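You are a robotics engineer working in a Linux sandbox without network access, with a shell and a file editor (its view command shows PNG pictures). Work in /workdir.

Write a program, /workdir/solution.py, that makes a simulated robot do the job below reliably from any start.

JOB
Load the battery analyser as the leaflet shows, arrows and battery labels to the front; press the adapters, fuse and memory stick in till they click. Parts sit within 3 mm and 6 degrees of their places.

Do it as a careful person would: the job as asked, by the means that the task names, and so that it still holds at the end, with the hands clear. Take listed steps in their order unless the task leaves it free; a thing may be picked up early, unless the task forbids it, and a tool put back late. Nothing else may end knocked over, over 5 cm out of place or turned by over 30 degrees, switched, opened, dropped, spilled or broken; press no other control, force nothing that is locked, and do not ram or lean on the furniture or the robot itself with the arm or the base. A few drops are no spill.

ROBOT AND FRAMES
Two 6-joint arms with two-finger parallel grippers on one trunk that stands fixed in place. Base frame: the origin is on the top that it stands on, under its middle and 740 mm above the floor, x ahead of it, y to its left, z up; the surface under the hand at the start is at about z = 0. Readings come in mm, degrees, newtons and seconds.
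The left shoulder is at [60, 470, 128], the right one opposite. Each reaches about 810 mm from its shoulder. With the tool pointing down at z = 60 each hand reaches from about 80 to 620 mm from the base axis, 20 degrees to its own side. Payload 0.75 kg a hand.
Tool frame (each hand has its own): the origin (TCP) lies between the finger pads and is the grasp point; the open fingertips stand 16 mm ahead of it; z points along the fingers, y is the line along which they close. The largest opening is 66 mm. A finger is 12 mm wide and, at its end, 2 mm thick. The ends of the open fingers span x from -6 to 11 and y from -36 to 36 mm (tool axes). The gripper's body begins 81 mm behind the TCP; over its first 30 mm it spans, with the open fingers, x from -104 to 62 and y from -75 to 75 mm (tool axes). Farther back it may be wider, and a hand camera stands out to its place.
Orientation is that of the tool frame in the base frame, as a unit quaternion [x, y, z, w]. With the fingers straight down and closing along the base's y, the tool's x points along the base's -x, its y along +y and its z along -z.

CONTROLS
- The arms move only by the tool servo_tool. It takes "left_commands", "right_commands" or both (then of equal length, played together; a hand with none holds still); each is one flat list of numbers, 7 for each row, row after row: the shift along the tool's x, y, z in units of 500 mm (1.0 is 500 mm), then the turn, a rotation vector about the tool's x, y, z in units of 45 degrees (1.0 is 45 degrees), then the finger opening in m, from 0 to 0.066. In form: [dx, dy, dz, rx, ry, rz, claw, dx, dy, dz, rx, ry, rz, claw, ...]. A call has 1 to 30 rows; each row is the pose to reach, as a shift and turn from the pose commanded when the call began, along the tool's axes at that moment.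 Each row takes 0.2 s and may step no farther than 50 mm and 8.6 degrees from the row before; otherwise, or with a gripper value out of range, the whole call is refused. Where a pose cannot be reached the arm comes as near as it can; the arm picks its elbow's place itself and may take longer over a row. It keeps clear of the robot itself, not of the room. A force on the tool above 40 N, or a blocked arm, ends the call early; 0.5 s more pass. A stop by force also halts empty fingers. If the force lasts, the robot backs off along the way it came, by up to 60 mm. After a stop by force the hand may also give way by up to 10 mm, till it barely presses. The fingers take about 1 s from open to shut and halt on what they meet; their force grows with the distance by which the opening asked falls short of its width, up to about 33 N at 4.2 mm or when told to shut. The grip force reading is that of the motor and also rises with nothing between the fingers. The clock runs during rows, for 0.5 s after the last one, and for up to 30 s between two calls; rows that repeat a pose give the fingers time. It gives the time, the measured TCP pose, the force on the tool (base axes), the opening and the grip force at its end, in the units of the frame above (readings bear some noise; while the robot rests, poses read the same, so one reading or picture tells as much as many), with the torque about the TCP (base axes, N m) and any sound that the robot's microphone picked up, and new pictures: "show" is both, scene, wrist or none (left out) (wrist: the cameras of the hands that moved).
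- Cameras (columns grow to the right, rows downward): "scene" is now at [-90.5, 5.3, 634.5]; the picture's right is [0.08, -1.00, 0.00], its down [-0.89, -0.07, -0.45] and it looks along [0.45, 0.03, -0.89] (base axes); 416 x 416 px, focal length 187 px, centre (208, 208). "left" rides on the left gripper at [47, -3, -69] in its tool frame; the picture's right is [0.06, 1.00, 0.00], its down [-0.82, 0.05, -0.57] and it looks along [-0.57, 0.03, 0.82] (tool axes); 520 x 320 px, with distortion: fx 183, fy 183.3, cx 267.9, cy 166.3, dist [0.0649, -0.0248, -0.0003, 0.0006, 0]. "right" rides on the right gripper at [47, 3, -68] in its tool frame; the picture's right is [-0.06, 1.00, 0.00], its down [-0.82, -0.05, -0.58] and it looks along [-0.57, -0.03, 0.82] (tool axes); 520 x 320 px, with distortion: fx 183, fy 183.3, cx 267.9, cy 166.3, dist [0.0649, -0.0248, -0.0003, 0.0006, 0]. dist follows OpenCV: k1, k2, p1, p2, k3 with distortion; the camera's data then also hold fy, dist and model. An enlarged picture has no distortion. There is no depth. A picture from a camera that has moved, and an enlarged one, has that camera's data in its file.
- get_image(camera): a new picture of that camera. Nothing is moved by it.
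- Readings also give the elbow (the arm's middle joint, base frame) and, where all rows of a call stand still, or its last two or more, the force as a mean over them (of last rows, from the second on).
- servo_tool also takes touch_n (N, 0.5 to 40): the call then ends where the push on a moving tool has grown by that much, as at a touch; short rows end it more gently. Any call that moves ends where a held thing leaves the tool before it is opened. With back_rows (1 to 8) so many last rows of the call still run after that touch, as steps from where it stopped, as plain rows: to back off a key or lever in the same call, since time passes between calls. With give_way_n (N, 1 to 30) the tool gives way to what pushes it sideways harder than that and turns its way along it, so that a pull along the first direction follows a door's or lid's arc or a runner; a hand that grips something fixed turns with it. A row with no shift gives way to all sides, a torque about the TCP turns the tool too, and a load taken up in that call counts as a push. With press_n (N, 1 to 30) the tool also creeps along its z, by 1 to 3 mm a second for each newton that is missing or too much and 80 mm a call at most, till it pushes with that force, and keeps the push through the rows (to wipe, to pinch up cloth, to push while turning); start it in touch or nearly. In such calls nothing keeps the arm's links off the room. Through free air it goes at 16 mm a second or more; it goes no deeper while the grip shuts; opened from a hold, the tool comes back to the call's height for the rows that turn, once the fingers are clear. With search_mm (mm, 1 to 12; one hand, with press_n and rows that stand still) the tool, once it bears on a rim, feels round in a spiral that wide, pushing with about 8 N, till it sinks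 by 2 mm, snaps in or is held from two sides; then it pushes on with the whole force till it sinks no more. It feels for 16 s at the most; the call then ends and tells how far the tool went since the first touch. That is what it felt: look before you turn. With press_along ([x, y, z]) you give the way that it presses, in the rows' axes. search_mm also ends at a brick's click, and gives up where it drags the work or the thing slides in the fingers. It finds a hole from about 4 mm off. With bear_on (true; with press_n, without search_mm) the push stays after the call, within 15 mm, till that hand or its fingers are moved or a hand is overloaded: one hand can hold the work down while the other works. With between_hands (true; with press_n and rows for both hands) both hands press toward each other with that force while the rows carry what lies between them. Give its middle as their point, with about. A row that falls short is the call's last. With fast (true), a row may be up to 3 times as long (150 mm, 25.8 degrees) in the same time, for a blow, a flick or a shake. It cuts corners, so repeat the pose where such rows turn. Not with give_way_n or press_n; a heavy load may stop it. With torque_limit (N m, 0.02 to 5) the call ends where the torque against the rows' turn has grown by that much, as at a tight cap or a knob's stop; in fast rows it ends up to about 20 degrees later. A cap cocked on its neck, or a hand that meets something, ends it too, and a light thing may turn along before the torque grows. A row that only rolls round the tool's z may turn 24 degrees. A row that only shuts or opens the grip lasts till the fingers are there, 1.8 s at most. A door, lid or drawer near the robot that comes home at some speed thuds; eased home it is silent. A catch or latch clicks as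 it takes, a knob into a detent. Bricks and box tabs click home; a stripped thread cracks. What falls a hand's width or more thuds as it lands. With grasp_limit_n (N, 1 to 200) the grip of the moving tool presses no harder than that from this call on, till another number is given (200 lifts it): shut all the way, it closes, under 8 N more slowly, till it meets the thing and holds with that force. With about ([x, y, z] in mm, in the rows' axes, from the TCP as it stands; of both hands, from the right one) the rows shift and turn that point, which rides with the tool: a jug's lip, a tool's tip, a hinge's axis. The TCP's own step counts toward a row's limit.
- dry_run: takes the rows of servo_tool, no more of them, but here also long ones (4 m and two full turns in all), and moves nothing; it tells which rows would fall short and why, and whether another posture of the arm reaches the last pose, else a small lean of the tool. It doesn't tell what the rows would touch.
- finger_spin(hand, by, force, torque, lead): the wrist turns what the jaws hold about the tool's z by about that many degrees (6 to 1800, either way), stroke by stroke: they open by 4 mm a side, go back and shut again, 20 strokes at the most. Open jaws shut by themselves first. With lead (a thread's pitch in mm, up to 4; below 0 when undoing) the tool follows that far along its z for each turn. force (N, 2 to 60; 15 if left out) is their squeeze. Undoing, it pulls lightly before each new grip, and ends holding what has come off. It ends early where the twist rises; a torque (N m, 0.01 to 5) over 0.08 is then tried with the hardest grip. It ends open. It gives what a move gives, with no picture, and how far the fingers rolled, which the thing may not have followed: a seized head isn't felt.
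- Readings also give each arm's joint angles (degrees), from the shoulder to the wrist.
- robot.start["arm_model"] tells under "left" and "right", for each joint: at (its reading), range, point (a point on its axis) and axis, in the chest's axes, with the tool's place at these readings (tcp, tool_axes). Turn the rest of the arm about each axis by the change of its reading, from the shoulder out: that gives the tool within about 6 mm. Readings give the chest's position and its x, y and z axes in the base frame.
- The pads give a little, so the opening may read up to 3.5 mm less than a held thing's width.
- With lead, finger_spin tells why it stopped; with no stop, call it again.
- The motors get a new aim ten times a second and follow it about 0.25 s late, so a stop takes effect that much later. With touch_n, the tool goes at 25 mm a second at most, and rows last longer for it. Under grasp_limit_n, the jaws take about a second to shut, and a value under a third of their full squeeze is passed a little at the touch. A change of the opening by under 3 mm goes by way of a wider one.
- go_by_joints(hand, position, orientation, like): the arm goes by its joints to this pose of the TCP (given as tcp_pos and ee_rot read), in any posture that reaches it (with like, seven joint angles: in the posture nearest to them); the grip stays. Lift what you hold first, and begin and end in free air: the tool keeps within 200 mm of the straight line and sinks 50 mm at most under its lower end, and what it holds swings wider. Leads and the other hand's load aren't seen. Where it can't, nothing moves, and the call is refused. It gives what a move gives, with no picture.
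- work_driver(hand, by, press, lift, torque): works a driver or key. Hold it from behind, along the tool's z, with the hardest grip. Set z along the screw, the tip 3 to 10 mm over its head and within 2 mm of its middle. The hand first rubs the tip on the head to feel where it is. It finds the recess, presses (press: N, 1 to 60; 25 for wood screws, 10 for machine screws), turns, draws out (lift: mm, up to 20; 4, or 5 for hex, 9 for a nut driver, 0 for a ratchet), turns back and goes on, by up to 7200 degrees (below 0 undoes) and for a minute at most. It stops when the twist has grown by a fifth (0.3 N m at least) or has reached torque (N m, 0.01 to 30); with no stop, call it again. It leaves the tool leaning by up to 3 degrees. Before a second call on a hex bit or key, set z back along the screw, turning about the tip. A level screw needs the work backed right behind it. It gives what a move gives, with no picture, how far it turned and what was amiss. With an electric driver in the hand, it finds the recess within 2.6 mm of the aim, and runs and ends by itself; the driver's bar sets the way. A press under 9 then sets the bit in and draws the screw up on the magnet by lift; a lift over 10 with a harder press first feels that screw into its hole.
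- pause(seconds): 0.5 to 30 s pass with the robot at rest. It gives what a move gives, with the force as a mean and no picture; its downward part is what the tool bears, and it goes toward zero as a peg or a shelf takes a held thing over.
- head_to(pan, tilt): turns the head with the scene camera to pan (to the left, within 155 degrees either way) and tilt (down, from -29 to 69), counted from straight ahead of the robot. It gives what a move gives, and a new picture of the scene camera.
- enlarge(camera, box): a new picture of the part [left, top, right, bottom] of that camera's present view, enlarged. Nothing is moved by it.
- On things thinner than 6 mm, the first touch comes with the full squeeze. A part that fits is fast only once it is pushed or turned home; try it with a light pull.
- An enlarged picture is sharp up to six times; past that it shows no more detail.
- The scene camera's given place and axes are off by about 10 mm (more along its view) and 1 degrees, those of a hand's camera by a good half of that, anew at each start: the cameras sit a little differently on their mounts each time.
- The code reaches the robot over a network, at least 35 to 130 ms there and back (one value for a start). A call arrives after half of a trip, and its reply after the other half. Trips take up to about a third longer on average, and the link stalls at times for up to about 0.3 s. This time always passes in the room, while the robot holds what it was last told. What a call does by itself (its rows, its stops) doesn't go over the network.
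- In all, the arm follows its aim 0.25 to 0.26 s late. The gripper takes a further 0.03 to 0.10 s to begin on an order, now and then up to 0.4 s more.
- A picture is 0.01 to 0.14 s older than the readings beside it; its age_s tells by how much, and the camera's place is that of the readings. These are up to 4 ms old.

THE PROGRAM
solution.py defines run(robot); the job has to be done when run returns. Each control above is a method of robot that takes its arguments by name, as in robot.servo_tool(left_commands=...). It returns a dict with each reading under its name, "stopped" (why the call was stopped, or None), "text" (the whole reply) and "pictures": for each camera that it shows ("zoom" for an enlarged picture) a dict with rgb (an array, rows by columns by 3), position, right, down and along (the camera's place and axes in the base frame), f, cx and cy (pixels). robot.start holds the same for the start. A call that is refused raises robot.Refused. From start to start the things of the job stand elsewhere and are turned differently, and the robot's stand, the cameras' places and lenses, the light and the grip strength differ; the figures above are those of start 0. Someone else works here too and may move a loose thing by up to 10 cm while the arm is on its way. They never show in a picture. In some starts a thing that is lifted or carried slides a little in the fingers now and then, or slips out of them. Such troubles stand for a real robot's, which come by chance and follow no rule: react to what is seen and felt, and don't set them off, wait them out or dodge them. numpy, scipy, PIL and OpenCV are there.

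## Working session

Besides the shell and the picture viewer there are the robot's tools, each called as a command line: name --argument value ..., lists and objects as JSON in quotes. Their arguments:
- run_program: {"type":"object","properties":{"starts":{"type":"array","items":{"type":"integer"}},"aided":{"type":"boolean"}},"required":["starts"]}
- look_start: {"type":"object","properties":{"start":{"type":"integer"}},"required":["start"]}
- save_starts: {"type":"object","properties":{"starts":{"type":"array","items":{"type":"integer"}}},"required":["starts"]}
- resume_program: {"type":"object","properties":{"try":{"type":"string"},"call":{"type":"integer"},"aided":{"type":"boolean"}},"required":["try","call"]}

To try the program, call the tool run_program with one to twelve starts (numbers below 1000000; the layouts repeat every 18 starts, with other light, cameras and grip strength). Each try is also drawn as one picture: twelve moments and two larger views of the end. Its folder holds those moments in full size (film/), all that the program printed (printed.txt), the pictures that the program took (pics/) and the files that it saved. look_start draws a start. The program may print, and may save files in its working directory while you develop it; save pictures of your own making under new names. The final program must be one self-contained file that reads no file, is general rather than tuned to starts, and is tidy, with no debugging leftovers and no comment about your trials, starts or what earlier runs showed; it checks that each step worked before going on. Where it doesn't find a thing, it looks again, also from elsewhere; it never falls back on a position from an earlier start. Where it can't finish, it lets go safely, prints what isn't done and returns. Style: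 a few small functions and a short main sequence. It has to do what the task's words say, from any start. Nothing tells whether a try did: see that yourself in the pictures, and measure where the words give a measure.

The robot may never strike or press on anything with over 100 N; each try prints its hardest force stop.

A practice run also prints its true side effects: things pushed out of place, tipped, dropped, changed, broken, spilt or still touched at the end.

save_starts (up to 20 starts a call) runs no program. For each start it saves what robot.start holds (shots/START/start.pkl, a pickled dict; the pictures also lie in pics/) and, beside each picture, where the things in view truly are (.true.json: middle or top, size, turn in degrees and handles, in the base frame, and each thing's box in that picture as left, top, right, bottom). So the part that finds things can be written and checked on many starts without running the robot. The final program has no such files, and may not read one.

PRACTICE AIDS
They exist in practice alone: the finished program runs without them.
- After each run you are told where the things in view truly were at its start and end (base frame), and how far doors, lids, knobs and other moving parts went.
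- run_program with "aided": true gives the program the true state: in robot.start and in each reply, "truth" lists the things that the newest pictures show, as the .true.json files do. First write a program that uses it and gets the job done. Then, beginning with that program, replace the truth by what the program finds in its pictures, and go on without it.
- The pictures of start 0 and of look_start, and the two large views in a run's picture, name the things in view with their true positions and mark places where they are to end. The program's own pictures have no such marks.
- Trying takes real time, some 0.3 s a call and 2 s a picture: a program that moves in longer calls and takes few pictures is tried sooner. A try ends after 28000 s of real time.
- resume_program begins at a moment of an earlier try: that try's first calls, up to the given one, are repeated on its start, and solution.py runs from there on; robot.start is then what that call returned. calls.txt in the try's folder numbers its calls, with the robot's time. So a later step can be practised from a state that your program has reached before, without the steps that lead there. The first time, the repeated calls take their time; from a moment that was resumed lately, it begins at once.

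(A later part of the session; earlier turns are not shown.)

View /workdir/view/a.png

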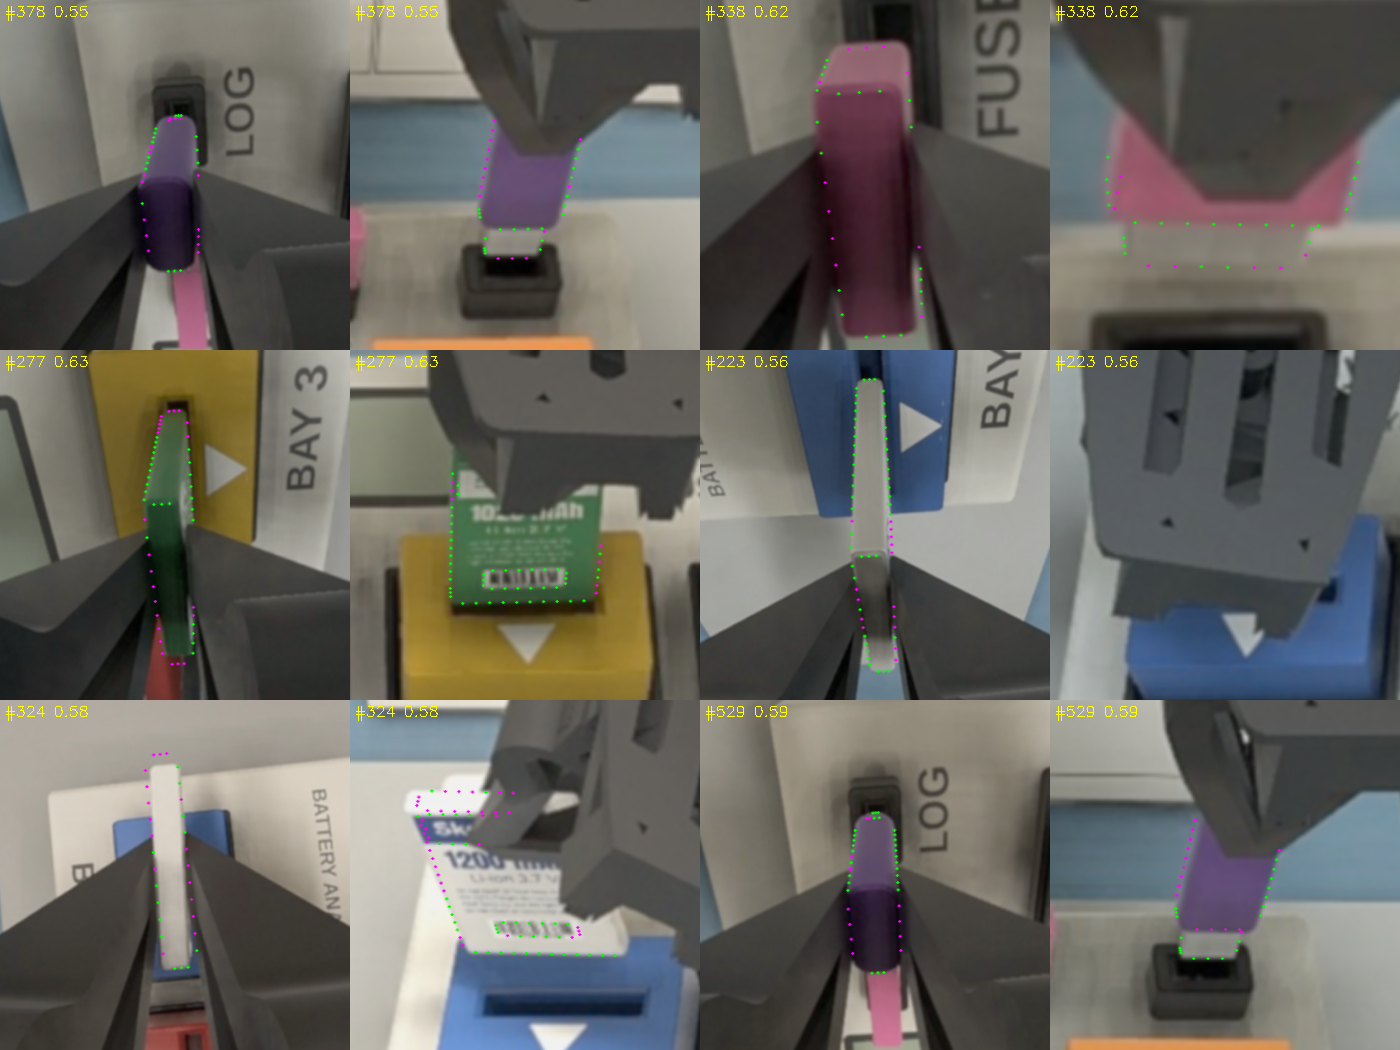

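```bash
cd /workdir && ls -la . src dev && wc -l src/* && cat dev/mk.sh dev/ed.py && cat src/a_geometry.py src/b_things.py
```

```text
.:
total 100
drwxr-xr-x  9 agent agent  4096 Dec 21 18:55 .
drwxr-xr-x 22 root  root   4096 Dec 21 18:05 ..
drwxr-xr-x  2 agent agent  4096 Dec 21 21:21 dev
drwxr-xr-x  2 agent agent  4096 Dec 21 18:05 pics
drwxr-xr-x 44 agent agent  4096 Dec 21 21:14 runs
drwxr-xr-x 20 agent agent  4096 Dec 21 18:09 shots
-rw-r--r--  1 agent agent 62688 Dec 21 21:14 solution.py
drwxr-xr-x  2 agent agent  4096 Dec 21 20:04 src
drwxr-xr-x  3 agent agent  4096 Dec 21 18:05 start0
drwxr-xr-x  2 agent agent  4096 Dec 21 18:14 view

dev:
total 288
drwxr-xr-x 2 agent agent   4096 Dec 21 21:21 .
drwxr-xr-x 9 agent agent   4096 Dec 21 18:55 ..
-rw-r--r-- 1 agent agent    992 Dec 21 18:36 G.pkl
-rw-r--r-- 1 agent agent   3281 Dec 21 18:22 base.py
-rw-r--r-- 1 agent agent   2561 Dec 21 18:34 cal1.py
-rw-r--r-- 1 agent agent   2771 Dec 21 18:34 cal2.py
-rw-r--r-- 1 agent agent 120379 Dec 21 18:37 cal3.pkl
-rw-r--r-- 1 agent agent    726 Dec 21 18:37 cal3.py
-rw-r--r-- 1 agent agent   1942 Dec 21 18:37 cal4.py
-rw-r--r-- 1 agent agent   5798 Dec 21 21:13 dbg.py
-rw-r--r-- 1 agent agent    224 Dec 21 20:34 ed.py
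-rw-r--r-- 1 agent agent   1264 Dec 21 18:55 lib.py
-rwxr-xr-x 1 agent agent    218 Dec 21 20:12 mk.sh
-rw-r--r-- 1 agent agent    792 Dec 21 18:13 mont.py
-rwxr-xr-x 1 agent agent    327 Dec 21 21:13 p.sh
-rw-r--r-- 1 agent agent    775 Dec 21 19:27 run_data.py
-rw-r--r-- 1 agent agent   1070 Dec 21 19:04 run_exp1.py
-rw-r--r-- 1 agent agent   1503 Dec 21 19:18 run_exp2.py
-rw-r--r-- 1 agent agent   1227 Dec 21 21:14 run_exp3.py
-rw-r--r-- 1 agent agent   1292 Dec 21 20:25 show.py
-rw-r--r-- 1 agent agent    749 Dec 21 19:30 surv.py
-rw-r--r-- 1 agent agent   2680 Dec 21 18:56 t1.py
-rw-r--r-- 1 agent agent   1099 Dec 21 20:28 t10.py
-rw-r--r-- 1 agent agent    714 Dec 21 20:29 t11.py
-rw-r--r-- 1 agent agent    437 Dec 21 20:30 t12.py
-rw-r--r-- 1 agent agent    511 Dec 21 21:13 t13.py
-rw-r--r-- 1 agent agent   1863 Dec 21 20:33 t14.py
-rw-r--r-- 1 agent agent    531 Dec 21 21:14 t15.py
-rw-r--r-- 1 agent agent    693 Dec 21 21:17 t16.py
-rw-r--r-- 1 agent agent   1184 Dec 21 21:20 t17.py
-rw-r--r-- 1 agent agent   1844 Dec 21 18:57 t2.py
-rw-r--r-- 1 agent agent    613 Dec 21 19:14 t3.py
-rw-r--r-- 1 agent agent   1286 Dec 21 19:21 t4.py
-rw-r--r-- 1 agent agent   1888 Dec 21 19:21 t5.py
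-rw-r--r-- 1 agent agent   1758 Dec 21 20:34 t6.py
-rw-r--r-- 1 agent agent   1675 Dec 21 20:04 t7.py
-rw-r--r-- 1 agent agent    736 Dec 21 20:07 t8.py
-rw-r--r-- 1 agent agent    601 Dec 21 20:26 t9.py
-rw-r--r-- 1 agent agent    819 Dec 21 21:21 v.py
-rw-r--r-- 1 agent agent   8861 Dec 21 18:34 vis.py

src:
total 84
drwxr-xr-x 2 agent agent  4096 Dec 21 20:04 .
drwxr-xr-x 9 agent agent  4096 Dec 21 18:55 ..
-rw-r--r-- 1 agent agent  6706 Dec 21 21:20 a_geometry.py
-rw-r--r-- 1 agent agent  5650 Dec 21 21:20 b_things.py
-rw-r--r-- 1 agent agent 13484 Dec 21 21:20 c_vision.py
-rw-r--r-- 1 agent agent  4060 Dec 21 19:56 d_kinematics.py
-rw-r--r-- 1 agent agent  5982 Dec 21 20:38 e_arm.py
-rw-r--r-- 1 agent agent  7093 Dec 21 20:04 f_bench.py
-rw-r--r-- 1 agent agent  5740 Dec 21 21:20 g_locate.py
-rw-r--r-- 1 agent agent  7118 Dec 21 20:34 h_plan.py
-rw-r--r-- 1 agent agent  7371 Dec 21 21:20 i_handling.py
  156 src/a_geometry.py
   99 src/b_things.py
  250 src/c_vision.py
   77 src/d_kinematics.py
  127 src/e_arm.py
  134 src/f_bench.py
  109 src/g_locate.py
  141 src/h_plan.py
  182 src/i_handling.py
 1275 total
#!/bin/bash
cd /workdir
if [ "$1" = dbg ]; then cat src/[a-y]_*.py dev/dbg.py > solution.py; else cat src/[a-y]_*.py > solution.py; fi
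python3 -c "import ast;ast.parse(open('solution.py').read())" && wc -l solution.py
def sub(p,a,b,n=1):
    p='/workdir/'+p if '/' in p else __import__('glob').glob(f'/workdir/src/{p}_*.py')[0]
    s=open(p).read(); assert s.count(a)>=1,(p,a); open(p,'w').write(s.replace(a,b) if n==0 else s.replace(a,b,n))
"""Loads the battery analyser: adapters, batteries, fuse and memory stick, in the leaflet's order.

Lengths are in mm, angles in degrees, poses are 4x4 matrices (often stacked). The world frame lies on
the table under the middle of the analyser, x toward its back, y toward bay 1. Every camera is placed
in it by fitting the analyser's outline to its picture, so the job does not rest on the arms' readings.
"""
import itertools
from collections import namedtuple

import cv2
import numpy as np
from numpy.linalg import inv, norm
from scipy.optimize import least_squares
from scipy.spatial.transform import Rotation


class Setback(Exception):
    """A step did not work; the part is looked for again and tried anew."""


# ---------------------------------------------------------------- poses

X, Y, Z = np.eye(3)


def pose(shift=(0, 0, 0), spin=(0, 0, 0)):
    """The pose with this shift and rotation vector."""
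    shift, spin = np.broadcast_arrays(np.asarray(shift, float), np.asarray(spin, float))
    T = np.zeros(shift.shape[:-1] + (4, 4))
    turns = Rotation.from_rotvec(np.radians(spin.reshape(-1, 3))).as_matrix()
    T[..., :3, :3], T[..., :3, 3], T[..., 3, 3] = turns.reshape(shift.shape + (3,)), shift, 1
    return T


def turn(axis, degrees):
    return pose(spin=np.multiply.outer(degrees, axis))


def twist(T):
    """A pose as six numbers: shift and rotation vector."""
    spin = Rotation.from_matrix(T[..., :3, :3].reshape(-1, 3, 3)).as_rotvec(degrees=True)
    return np.concatenate([T[..., :3, 3], spin.reshape(T.shape[:-2] + (3,))], -1)


def about(pivot, twists):
    """The motions that these twists are in the pivot's frame."""
    return pivot @ pose(twists[..., :3], twists[..., 3:]) @ inv(pivot)


def apply(T, points):
    moved = np.asarray(points, float) @ np.swapaxes(T[..., :3, :3], -1, -2)
    return moved + (T[..., None, :3, 3] if np.ndim(points) > 1 else T[..., :3, 3])


def unit(v):
    return v / np.maximum(norm(v, axis=-1, keepdims=True), 1e-9)


def grid(*axes):
    """All combinations of the given values, one to a row."""
    return np.stack(np.meshgrid(*axes, indexing="ij"), -1).reshape(-1, len(axes)).astype(float)


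def span(reach, step):
    return np.arange(-reach, reach + step / 2, step)


# ---------------------------------------------------------------- shapes

DARK, LIGHT, ANY = 1, -1, 0      # how a thing shows against what lies round it
EDGE = np.dtype([("point", float, 3), ("along", float, 3), ("face", float, 3), ("other", float, 3),
                 ("radius", float), ("shade", float), ("length", float), ("printed", bool), ("crease", bool),
                 ("colour", float, 3)])
# solids: six planes each; skin: points and normals on the faces; edges: samples of what a camera sees
Shape = namedtuple("Shape", "solids skin edges")


def join(*shapes):
    return Shape(*(np.concatenate(field) for field in zip(*shapes)))


def moved(T, shape):
    edges = shape.edges.copy()
    edges["point"] = apply(T, edges["point"])
    for name in ("along", "face", "other"):
        edges[name] = edges[name] @ T[:3, :3].T
    skin = np.c_[apply(T, shape.skin[:, :3]), shape.skin[:, 3:] @ T[:3, :3].T]
    return Shape(shape.solids @ inv(T), skin, edges)


def edge(a, b, face, other, shade, radius=0.0, printed=False, crease=False):
    length = norm(b - a) - 2 * radius - 1.0
    count = int(np.clip(length / 3.0, 3, 24)) if length > 0.5 else 0
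    along = unit(b - a)
    return np.array([((a + b) / 2 + along * length * ((i + 0.5) / count - 0.5), along, face, other, radius, shade,
                      length / count, printed, crease, 0) for i in range(count)], EDGE)


def wedge(z0, foot, z1, top, shade=None, radius=0.0, corner=None, standing=False, crease=False, gap=8.0):
    """A solid between two level rectangles (x0, x1, y0, y1); with a shade its edges are looked for."""
    corners = np.array([[[(r[i], r[2 + j], z) for r, z in ((foot, z0), (top, z1))] for j in (0, 1)]
                        for i in (0, 1)], float)
    planes, skin, edges = {}, [], [np.zeros(0, EDGE)]
    for axis, side in itertools.product(range(3), (0, 1)):
        (a, b), (c, d) = corners.take(side, axis)
        normal = unit(np.cross(d - a, c - b))
        normal *= np.sign(normal[axis]) * (2 * side - 1)
        planes[axis, side] = np.r_[normal, -normal @ a]
        counts = [int(max(norm(e), norm(f)) / gap) + 2 for e, f in ((b - a, d - c), (c - a, d - b))]
        s, t = grid(*(np.linspace(0, 1, min(n, 24)) for n in counts)).T[:, :, None]
        points = (a + (b - a) * s) * (1 - t) + (c + (d - c) * s) * t
        skin.append(np.c_[points, np.tile(normal, (len(points), 1))])
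    for one, two in itertools.combinations(planes, 2):
        if shade is not None and one[0] != two[0]:
            a, b = corners.take(two[1], two[0]).take(one[1], one[0])
            rounding = 0.0 if standing and two == (2, 0) else corner if corner and two[0] < 2 else radius
            edges.append(edge(a, b, planes[one][:3], planes[two][:3], shade, rounding, crease=crease))
    return Shape(np.array([list(planes.values())]), np.vstack(skin), np.concatenate(edges))


def rectangle(x, y, depth, width):
    return x - depth / 2, x + depth / 2, y - width / 2, y + width / 2


def box(x, y, depth, width, z0, z1, *looks, **options):
    outline = rectangle(x, y, depth, width)
    return wedge(z0, outline, z1, outline, *looks, **options)


def print_on_top(corners, z, shade):
    """A flat figure that faces up; its corners run anticlockwise."""
    points = np.c_[corners, np.full(len(corners), z)]
    edges = [edge(a, b, Z, unit(np.cross(b - a, Z)), shade, printed=True)
             for a, b in zip(points, np.roll(points, -1, 0))]
    return Shape(np.zeros((0, 6, 4)), np.zeros((0, 6)), np.concatenate(edges))


def patch(x, y, depth, width, z, shade):
    x0, x1, y0, y1 = rectangle(x, y, depth, width)
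    return print_on_top([(x0, y0), (x1, y0), (x1, y1), (x0, y1)], z, shade)


def clearance(points, solids):
    """The least distance of the points from the solids, below zero inside one."""
    heights = points @ solids[:, :, :3].reshape(-1, 3).T + solids[:, :, 3].ravel()
    return heights.reshape(points.shape[:-1] + (-1, 6)).max(-1).min((-1, -2))


def hidden(points, eye, solids):
    """Which of the points a solid hides from the eye."""
    here = np.einsum("pk,snk->psn", points, solids[:, :, :3]) + solids[:, :, 3] + 0.5
    drop = here - (solids[:, :, :3] @ eye + solids[:, :, 3] + 0.5)
    crossing = here / np.where(np.abs(drop) < 1e-9, 1e-9, drop)
    enter = np.where(drop > -1e-9, crossing, 0).max(-1)
    leave = np.where(drop > -1e-9, 1, crossing).min(-1)
    return (np.maximum(enter, 0) < np.minimum(leave, 1)).any(-1)


# ---------------------------------------------------------------- the things of the job

BOARD_TOP, BODY_TOP = 8.0, 60.0
BAYS = [(-22.0, y) for y in (112.5, 37.5, -37.5, -112.5)]
FUSE_SOCKET, LOG_SOCKET = (48.0, -85.0), (48.0, -135.0)
FUSE_HOLDER, STICK_HOLDER = (75.0, -320.0), (75.0, -235.0)
# colour: width, height, holder
BATTERIES = {"white": (39, 56, (0, -235)), "black": (50, 66, (-75, -320)),
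             "green": (34, 53, (0, -320)), "orange": (44, 61, (-75, -235))}


def socket(place, depth, width, z0, z1):
    return box(*place, depth, width, z0, z1, DARK, 2.6, standing=True)


ANALYSER = join(
    box(0, 0, 150, 330, BOARD_TOP, BODY_TOP),
    patch(46, 0, 39, 105.7, BODY_TOP, DARK), patch(46, 0, 31.7, 98, BODY_TOP, LIGHT),
    *(socket(bay, 48.1, 66.1, BODY_TOP, 69.8) for bay in BAYS),
    socket(FUSE_SOCKET, 14, 30, BODY_TOP, 70), socket(LOG_SOCKET, 14, 22, BODY_TOP, 72),
    socket(FUSE_HOLDER, 16.3, 32.2, BOARD_TOP, 18), socket(STICK_HOLDER, 16.3, 24.1, BOARD_TOP, 20),
    *(socket(holder, 18.2, width + 10.2, BOARD_TOP, 25) for width, _, holder in BATTERIES.values()))
GROUND = join(box(0, 0, 240, 740, -50, BOARD_TOP), box(0, 0, 3000, 3000, -50, 0)).solids
WALLS = join(box(490, 0, 200, 2000, 0, 900), box(0, 830, 1000, 400, 0, 260), box(0, -830, 1000, 400, 0, 260))
TABLE = np.stack(np.meshgrid(np.arange(-405, 378, 3.0), span(588, 3), BOARD_TOP), -1)[:, :, 0]
NOTHING = np.zeros((0, 6, 4))
LEAFLET = wedge(0, (0, 193, -210, 210), 265, (94, 99, -210, 210), ANY)
BAY_FLOOR, SLOT_FLOOR, ADAPTER_TOP = 60.0, 72.0, 88.0
GREY, WHITE = 135.0, (205, 205, 205)      # colours are given in a light where the board shows this grey
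STEEL = np.array([0.95, 1.0, 1.05])
BOARD_SPOTS = grid(span(105, 15), span(350, 20), [BOARD_TOP])

# pose: where the part is to stand; depth: how far its foot goes in there; clicks: whether it latches;
# lead: how deep it may yet stick in the mouth
Seat = namedtuple("Seat", "pose depth clicks lead", defaults=(0, False, 0))


class Part:
    """A loose thing. Its frame lies in the middle of its foot and is the world's when the part is in place."""

    def __init__(self, name, colour, size, radii, goal, holder=None, plug=None, marks=(), reversible=False):
        self.name, self.colour, self.size = name, np.array(colour) / GREY, np.array(size, float)
        self.goal, self.holder, self.reversible = goal, holder, reversible
        self.middle = pose(Z * size[2] / 2)
        self.body = box(0, 0, *size[:2], plug[2] if plug else 0, size[2], ANY, *radii, crease=radii[0] < 2, gap=3.5)
        self.body.edges["colour"] = self.colour
        metal = [box(0, 0, *plug[:2], 0, plug[2], ANY, 0.7, gap=3.5)] if plug else []
        self.shape = join(self.body, *metal, *(mark for mark, _ in marks))
        self.paint = np.vstack([paint(self.body.skin, self.colour, marks), *(paint(m.skin, STEEL, ()) for m in metal)])
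        self.pose = None      # where it stands; None while it is carried or lost
        self.loose = False    # whether it last lay about, in no socket
        self.done = False
        self.setbacks = 0


def paint(skin, colour, marks):
    """Rows of point, normal and colour on a body's faces, clear of their borders."""
    inward = np.clip(skin[:, :3].mean(0) - skin[:, :3], -1.5, 1.5) * (np.abs(skin[:, 3:]) < 0.5)
    rows = np.c_[skin[:, :3] + inward, skin[:, 3:], np.tile(colour, (len(skin), 1))]
    for mark, ink in marks:
        e = mark.edges
        inside = (((rows[:, None, :3] - e["point"]) * e["other"]).sum(-1) < 0).all(1)
        rows[inside & (skin[:, 3:] @ e["face"][0] > 0.5), 6:] = np.array(ink) / GREY
    return rows


def seat(place, floor, mouth, clicks=False):
    return Seat(pose((*place, floor)), mouth - floor, clicks, 2.5 if clicks else 6)


def adapter(name, colour, bay, kind):
    arrow = print_on_top([(-6.9, -7.0), (-6.9, 7.0), (-18.3, 0)], 28, LIGHT)
    slot = patch(0, 0, 6.2, BATTERIES[kind][0] + 0.5, 26.4, DARK)
    return Part(name + " adapter", colour, (40, 58, 28), (1.1, 2.3), seat(BAYS[bay - 1], BAY_FLOOR, 70, True),
                marks=[(slot, np.multiply(colour, 0.35)), (arrow, WHITE), (arrow, WHITE)])


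def battery(kind, colour, bay, ink):
    width, height, holder = BATTERIES[kind]
    band = patch(0.88 * height, 0, 0.195 * height, width - 2, 3, LIGHT if ink is WHITE else DARK)
    margin, shade = (1.2, DARK) if colour is WHITE else (0, LIGHT)
    barcode = patch(0.187 * height, 0, 0.14 * height - 2 * margin, 0.56 * width - 2 * margin, 3, shade)
    return Part(kind + " battery", colour, (6, width, height), (0.7, 0.7), seat(BAYS[bay - 1], SLOT_FLOOR, ADAPTER_TOP),
                seat(holder, BOARD_TOP, 25),
                marks=[(moved(turn(Y, -90), band), ink), (moved(turn(Y, -90), barcode), (150, 150, 150))])


def leaflet_steps():
    """The parts, in the order in which the leaflet puts them in."""
    return [adapter("blue", (48, 85, 162), 1, "white"), adapter("red", (170, 52, 48), 2, "black"),
            adapter("yellow", (200, 165, 42), 3, "green"), adapter("grey", (120, 125, 131), 4, "orange"),
            battery("white", WHITE, 1, (70, 85, 130)), battery("black", (52, 53, 56), 2, WHITE),
            battery("green", (72, 145, 92), 3, WHITE), battery("orange", (190, 102, 48), 4, (75, 55, 45)),
            Part("blade fuse", (195, 95, 150), (9, 28.6, 28), (1.0, 1.0), seat(FUSE_SOCKET, BODY_TOP, 70, True),
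                 seat(FUSE_HOLDER, BOARD_TOP, 18), plug=(6, 22, 10), reversible=True),
            Part("memory stick", (108, 70, 160), (9, 18, 52), (2.3, 2.3), seat(LOG_SOCKET, BODY_TOP, 72, True),
                 seat(STICK_HOLDER, BOARD_TOP, 20), plug=(4.5, 12, 12))]
```

```bash
cd /workdir && cat src/c_vision.py
```

```text
# ---------------------------------------------------------------- fitting shapes to pictures

Outline = namedtuple("Outline", "points along out shade weight colour")
# quality: the share of the outline that lies on edges; extent: how much outline shows
Fit = namedtuple("Fit", "pose quality extent info")


class View:
    """A picture and the pose of its camera."""

    def __init__(self, picture, camera, grey=GREY):
        self.camera = camera
        self.grey = grey      # how the board shows in this picture's light
        self.image = cv2.GaussianBlur(picture["rgb"].astype(np.float32), (0, 0), 0.8)
        self.size = np.array(self.image.shape[1::-1])
        self.focal = np.array([picture["f"], picture.get("fy", picture["f"])])
        self.centre = np.array([picture["cx"], picture["cy"]]) - 0.5
        self.lens = picture.get("dist", (0, 0, 0, 0, 0))

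    @property
    def eye(self):
        return self.camera[:3, 3]

    def project(self, points):
        local = apply(inv(self.camera), points)
        xy = np.clip(local[..., :2] / np.maximum(local[..., 2:], 1e-3), -1.8, 1.8)
        r2 = np.minimum((xy ** 2).sum(-1, keepdims=True), 3.0)
        k1, k2, p1, p2, _ = self.lens
        skew = 2 * xy * (xy @ [p2, p1])[..., None] + r2 * [p2, p1]
        return (xy * (1 + k1 * r2 + k2 * r2 * r2) + skew) * self.focal + self.centre

    def pixels_per_mm(self, point):
        return self.focal[0] / norm(point - self.eye, axis=-1)

    def shows(self, points, solids):
        pixels = self.project(points)
        shown = ((pixels > 3) & (pixels < self.size - 4)).all(-1) & ((points - self.eye) @ self.camera[:3, 2] > 10)
        shown[shown] = ~hidden(points[shown], self.eye, solids)
        return shown

    def slopes(self, blur):
        """The slopes of the log brightness per channel, across and down, in units of the blur."""
        smooth = cv2.GaussianBlur(np.log(self.image + 15), (0, 0), blur)
        return [slope * blur for slope in np.gradient(smooth, axis=(1, 0))]

    def balance(self, solids):
        """Takes the light from the board, if enough of it shows."""
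        spots = BOARD_SPOTS[self.shows(BOARD_SPOTS, solids)]
        if len(spots) > 12:
            self.grey = np.median(sample(self.image, self.project(spots)[None])[0], axis=0)

    def colours(self, points):
        """The colours at rows of points, as multiples of the board's."""
        return sample(self.image, self.project(points)) / self.grey


def sample(image, pixels):
    pixels = pixels.astype(np.float32)
    return cv2.remap(image, pixels[..., 0], pixels[..., 1], cv2.INTER_LINEAR, borderMode=cv2.BORDER_REPLICATE)


def read_camera(picture):
    camera = pose(picture["position"])
    camera[:3, :3] = Rotation.from_matrix(np.c_[picture["right"], picture["down"], picture["along"]]).as_matrix()
    return camera


def outline(view, shape, others):
    """The edge samples of a shape, given in the world frame, that the view should show."""
    e = shape.edges
    sight = unit(view.eye - e["point"])
    first, second = (sight * e["face"]).sum(1), (sight * e["other"]).sum(1)
    crease = e["crease"] & (first > 0.1) & (second > 0.1)
    keep = np.where(e["printed"], first > 0.2, crease | (first * second < 0))
    probes = e["point"] + 1.5 * e["face"] * e["printed"][:, None]
    keep[keep] = view.shows(probes[keep], np.concatenate([shape.solids, others]))
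    e, sight, crease = e[keep], sight[keep], crease[keep]
    corner = np.where(e["printed"][:, None], e["other"], e["face"] + e["other"])
    across = np.cross(e["along"], sight)
    out = unit(across) * np.sign((across * corner).sum(1))[:, None]
    points = e["point"] + e["radius"][:, None] * (np.where(crease[:, None], unit(corner), out) - corner)
    weight = np.minimum(e["length"] * norm(across, axis=1) * view.pixels_per_mm(points) / 4, 1.5)
    shade, weight = np.where(crease, ANY, e["shade"]), weight * np.where(crease, 0.4, 1)
    return Outline(points, e["along"], out, shade, weight, e["colour"])


def image_lines(view, line, motion):
    """Pixels, tangents and outward normals of an outline after a motion."""
    pixels, ahead, outside = (view.project(apply(motion, line.points + 0.1 * d)) for d in (0, line.along, line.out))
    tangent = unit(ahead - pixels)
    normal = tangent[:, ::-1] * [1, -1]
    return pixels, tangent, normal * np.sign(((outside - pixels) * normal).sum(1))[:, None]


def contrast(steps, shade):
    """How strong colour steps are in the sense that the shade asks for."""
    return np.where(shade == ANY, np.sqrt((steps ** 2).mean(-1)), steps.mean(-1) * shade)


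def match(view, line, motion, reach):
    """For each sample: pixels to the likeliest edge within reach, trust in it, and pixels per mm of motion."""
    pixels, tangent, normal = image_lines(view, line, motion)
    offsets = np.arange(-reach - 3, reach + 3.0)
    across = pixels[:, None] + offsets[:, None] * normal[:, None]
    profile = np.mean([sample(view.image, across + d * tangent[:, None]) for d in (-1.5, 0, 1.5)], 0)
    step = np.maximum(contrast(profile[:, 3:] - profile[:, 1:-2], line.shade[:, None]), 0)
    before, here, after, offsets = step[:, :-2], step[:, 1:-1], step[:, 2:], offsets[3:-2]
    strength = here / (profile[:, 3:-2].mean(-1) + 15) * ((here >= before) & (here > after) & (here > 2))
    fitting, painted = np.ones_like(strength), line.colour.any(1)
    inside = likeness(profile[painted, :-5] / view.grey, line.colour[painted, None], 1.0, 1.5, 0.3)
    fitting[painted] = np.clip(1.5 * inside, 0.1, 1)
    best = np.arange(len(pixels)), (np.sqrt(strength) * fitting * np.exp(-0.5 * (offsets / reach) ** 2)).argmax(1)
    bend = np.minimum(before[best] - 2 * here[best] + after[best], -1e-6)
    offset = offsets[best[1]] + np.clip(0.5 * (before[best] - after[best]) / bend, -0.5, 0.5)
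    points = apply(motion, line.points)
    rates = np.stack([((view.project(points + 0.1 * axis) - pixels) * normal).sum(1) / 0.1 for axis in (X, Y, Z)], 1)
    return offset, np.minimum(strength[best] / 0.15, 1) * fitting[best] * line.weight, rates, points


def fit(views, shape, T, pivot, sigma, others, start=np.zeros(6), reaches=(8, 5, 3, 2, 2)):
    """Refines the pose T of a shape on the views' edges. Sigma is its doubt, in the pivot's frame."""
    prior, total = np.diag(1 / np.asarray(sigma, float) ** 2), np.array(start, float)
    for n, reach in enumerate(reaches):
        if n % 2 == 0:
            drawn = about(pivot, total)
            lines = [(view, outline(view, moved(drawn @ T, shape), others)) for view in views]
            lines = [(view, line) for view, line in lines if len(line.points) > 3]
            if not lines:
                return Fit(T, 0.0, 0.0, prior)
        motion = about(pivot, total) @ inv(drawn)
        offset, trust, rates, points = map(np.concatenate, zip(*(match(*each, motion, reach) for each in lines)))
        rates = rates @ pivot[:3, :3]
        J = np.c_[rates, np.radians(np.cross(apply(inv(pivot), points) - total[:3], rates))]
        change = np.zeros(6)
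        for scale in reach / np.array([1, 2, 3, 4, 4]):
            weights = trust / (1 + ((offset - J @ change) / scale) ** 2) ** 2 / (2 * scale) ** 2
            info = J.T @ (J * weights[:, None]) + prior
            change = np.linalg.solve(info, J.T @ (weights * offset) - prior @ total)
        spin = twist(pose(spin=change[3:]) @ pose(spin=total[3:]))[3:]
        total = np.r_[total[:3] + change[:3], spin]
    slack = np.maximum(0.45 * norm(rates, axis=1), 1)
    agreed = (trust * np.exp(-0.5 * ((offset - J @ change) / slack) ** 2)).sum()
    extent = sum(line.weight.sum() for _, line in lines)
    return Fit(about(pivot, total) @ T, agreed / (extent + 2), extent, info)


def edge_scores(view, slopes, line, motions, most=150):
    """How well an outline lies on the picture's edges after each of the motions."""
    if len(line.points) < 4:
        return np.zeros(len(motions))
    line = Outline(*(field[::len(line.points) // most + 1] for field in line))
    normal = image_lines(view, line, pose())[2].astype(np.float32)
    pixels = view.project(apply(motions, line.points))
    steps = sample(slopes[0], pixels) * normal[:, :1] + sample(slopes[1], pixels) * normal[:, 1:]
    return np.clip(contrast(steps, line.shade) / 0.12, -0.3, 1) @ line.weight / line.weight.sum()


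def best_apart(scores, places, gap, count):
    """The indices of the highest scores whose places lie at least a gap apart."""
    scores, chosen = scores.copy(), []
    while len(chosen) < count and np.isfinite(scores.max()):
        chosen.append(scores.argmax())
        scores[norm(places - places[chosen[-1]], axis=1) < gap] = -np.inf
    return chosen


def search(views, shape, T, pivot, sigma, others, twists, blur):
    """Tries all these twists of the pose T and refines the best few."""
    scores = sum(edge_scores(view, view.slopes(blur), outline(view, moved(T, shape), others), about(pivot, twists))
                 for view in views)
    starts = [np.zeros(6)] + [twists[i] for i in best_apart(scores, twists / sigma, 0.8, 3)]
    return max((fit(views, shape, T, pivot, sigma, others, start) for start in starts), key=lambda f: f.quality)


def likeness(colours, colour, upward, shadow=0.33, sheen=None):
    """How well colours could be this one, on faces that are turned up by so much, in some shadow and sheen."""
    hue, usual = colour - colour.mean(-1, keepdims=True), 0.64 + 0.3 * upward
    strength = ((colours * hue).sum(-1) + 0.02 * usual) / ((hue * hue).sum(-1) + 0.02)
    sheen = sheen or np.clip(norm(hue, axis=-1) - 0.1, 0, 0.15)
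    colours = colours - np.clip(colours.mean(-1) - strength * colour.mean(-1), 0, sheen)[..., None]
    light = np.maximum((colours * colour).sum(-1) / (colour * colour).sum(-1), 0.01)
    tint = norm(colours - light[..., None] * colour, axis=-1) / (norm(colours, axis=-1) + 0.15)
    gain = np.log(light / usual)
    return np.exp(-0.5 * ((tint / 0.1) ** 2 + (gain / np.where(gain < 0, shadow, 0.33)) ** 2))


def colour_scores(view, part, T, others, motions, lighting):
    """How much a part's colour shows on its faces, and how much just outside it, after each of the motions."""
    points, normals, colours = np.hsplit(part.paint, 3)
    points, normals = apply(T, points), normals @ T[:3, :3].T
    facing = (unit(view.eye - points) * normals).sum(1)
    shown = np.flatnonzero(facing > 0.1)
    shown = shown[::len(shown) // (400 if len(motions) == 1 else 70) + 1]
    shown = shown[view.shows(points[shown], np.concatenate([others, part.shape.solids @ inv(T)]))]
    body = moved(T, part.body)
    body.edges["crease"] = False
    rim = outline(view, body, np.concatenate([others, part.shape.solids[1:] @ inv(T)]))
    if len(shown) < 3 or len(rim.points) < 3:
        return np.zeros((2, len(motions)))
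    outer = rim.points + rim.out * (0.5 + 2 / view.pixels_per_mm(rim.points))[:, None]
    inside = likeness(view.colours(apply(motions, points[shown])), colours[shown], normals[shown, 2], *lighting)
    outside = likeness(view.colours(apply(motions, outer)), part.colour, 0.5)
    return inside @ facing[shown] / facing[shown].sum(), outside.mean(1)


class Sighting:
    """Fits one part, by outline and colour, to some views."""

    def __init__(self, part, views, others):
        self.part, self.views, self.others = part, views, others
        self.close = views[0].eye[2] < 400      # a hand is near: its shadow and the part's sheen count
        self.slopes = [view.slopes(2.5 if self.close else 1.5) for view in views]

    def colours(self, T, motions):
        lighting = (0.85, 0.3) if self.close else ()
        return np.mean([colour_scores(view, self.part, T, self.others, motions, lighting) for view in self.views], 0)

    def rough(self, T, motions):
        shape, (inner, outer) = moved(T, self.part.shape), self.colours(T, motions)
        edges = [edge_scores(view, slopes, outline(view, shape, self.others), motions)
                 for view, slopes in zip(self.views, self.slopes)]
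        return np.mean(edges, 0) + 0.5 * (inner - outer)

    def refine(self, T, sigma, pivot=None, start=np.zeros(6)):
        """The fit from one rough pose; its quality counts colour too."""
        pivot = pose((T @ self.part.middle)[:3, 3]) if pivot is None else pivot
        found = fit(self.views, self.part.shape, T, pivot, sigma, self.others, start, (5 + 2 * self.close, 4, 3, 2, 2))
        inner, outer = self.colours(found.pose, pose()[None])[:, 0]
        return found._replace(quality=found.quality * (0.45 + 0.7 * inner) * (1 - 0.15 * outer))

    def best(self, guesses, sigma, twists, pivot=None):
        """The best fit from rough poses, twisted about the pivot or their middles."""
        starts = []
        for T in guesses:
            scores = self.rough(T, about(pose((T @ self.part.middle)[:3, 3]) if pivot is None else pivot, twists))
            chosen = best_apart(scores, twists / np.abs(twists).max(0).clip(1), 0.3, 3 if len(guesses) < 5 else 1)
            starts += [(scores[i], T, twists[i]) for i in chosen]
        starts.sort(key=lambda start: -start[0])
        return max((self.refine(T, sigma, pivot, start) for _, T, start in starts[:12]), key=evidence)


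def evidence(found):
    return (found.quality - 0.3) * found.extent


def unless(likely, other, factor):
    """The likely fit, unless the other one is better by that factor."""
    return other if evidence(other) > factor * max(evidence(likely), 0) else likely
```

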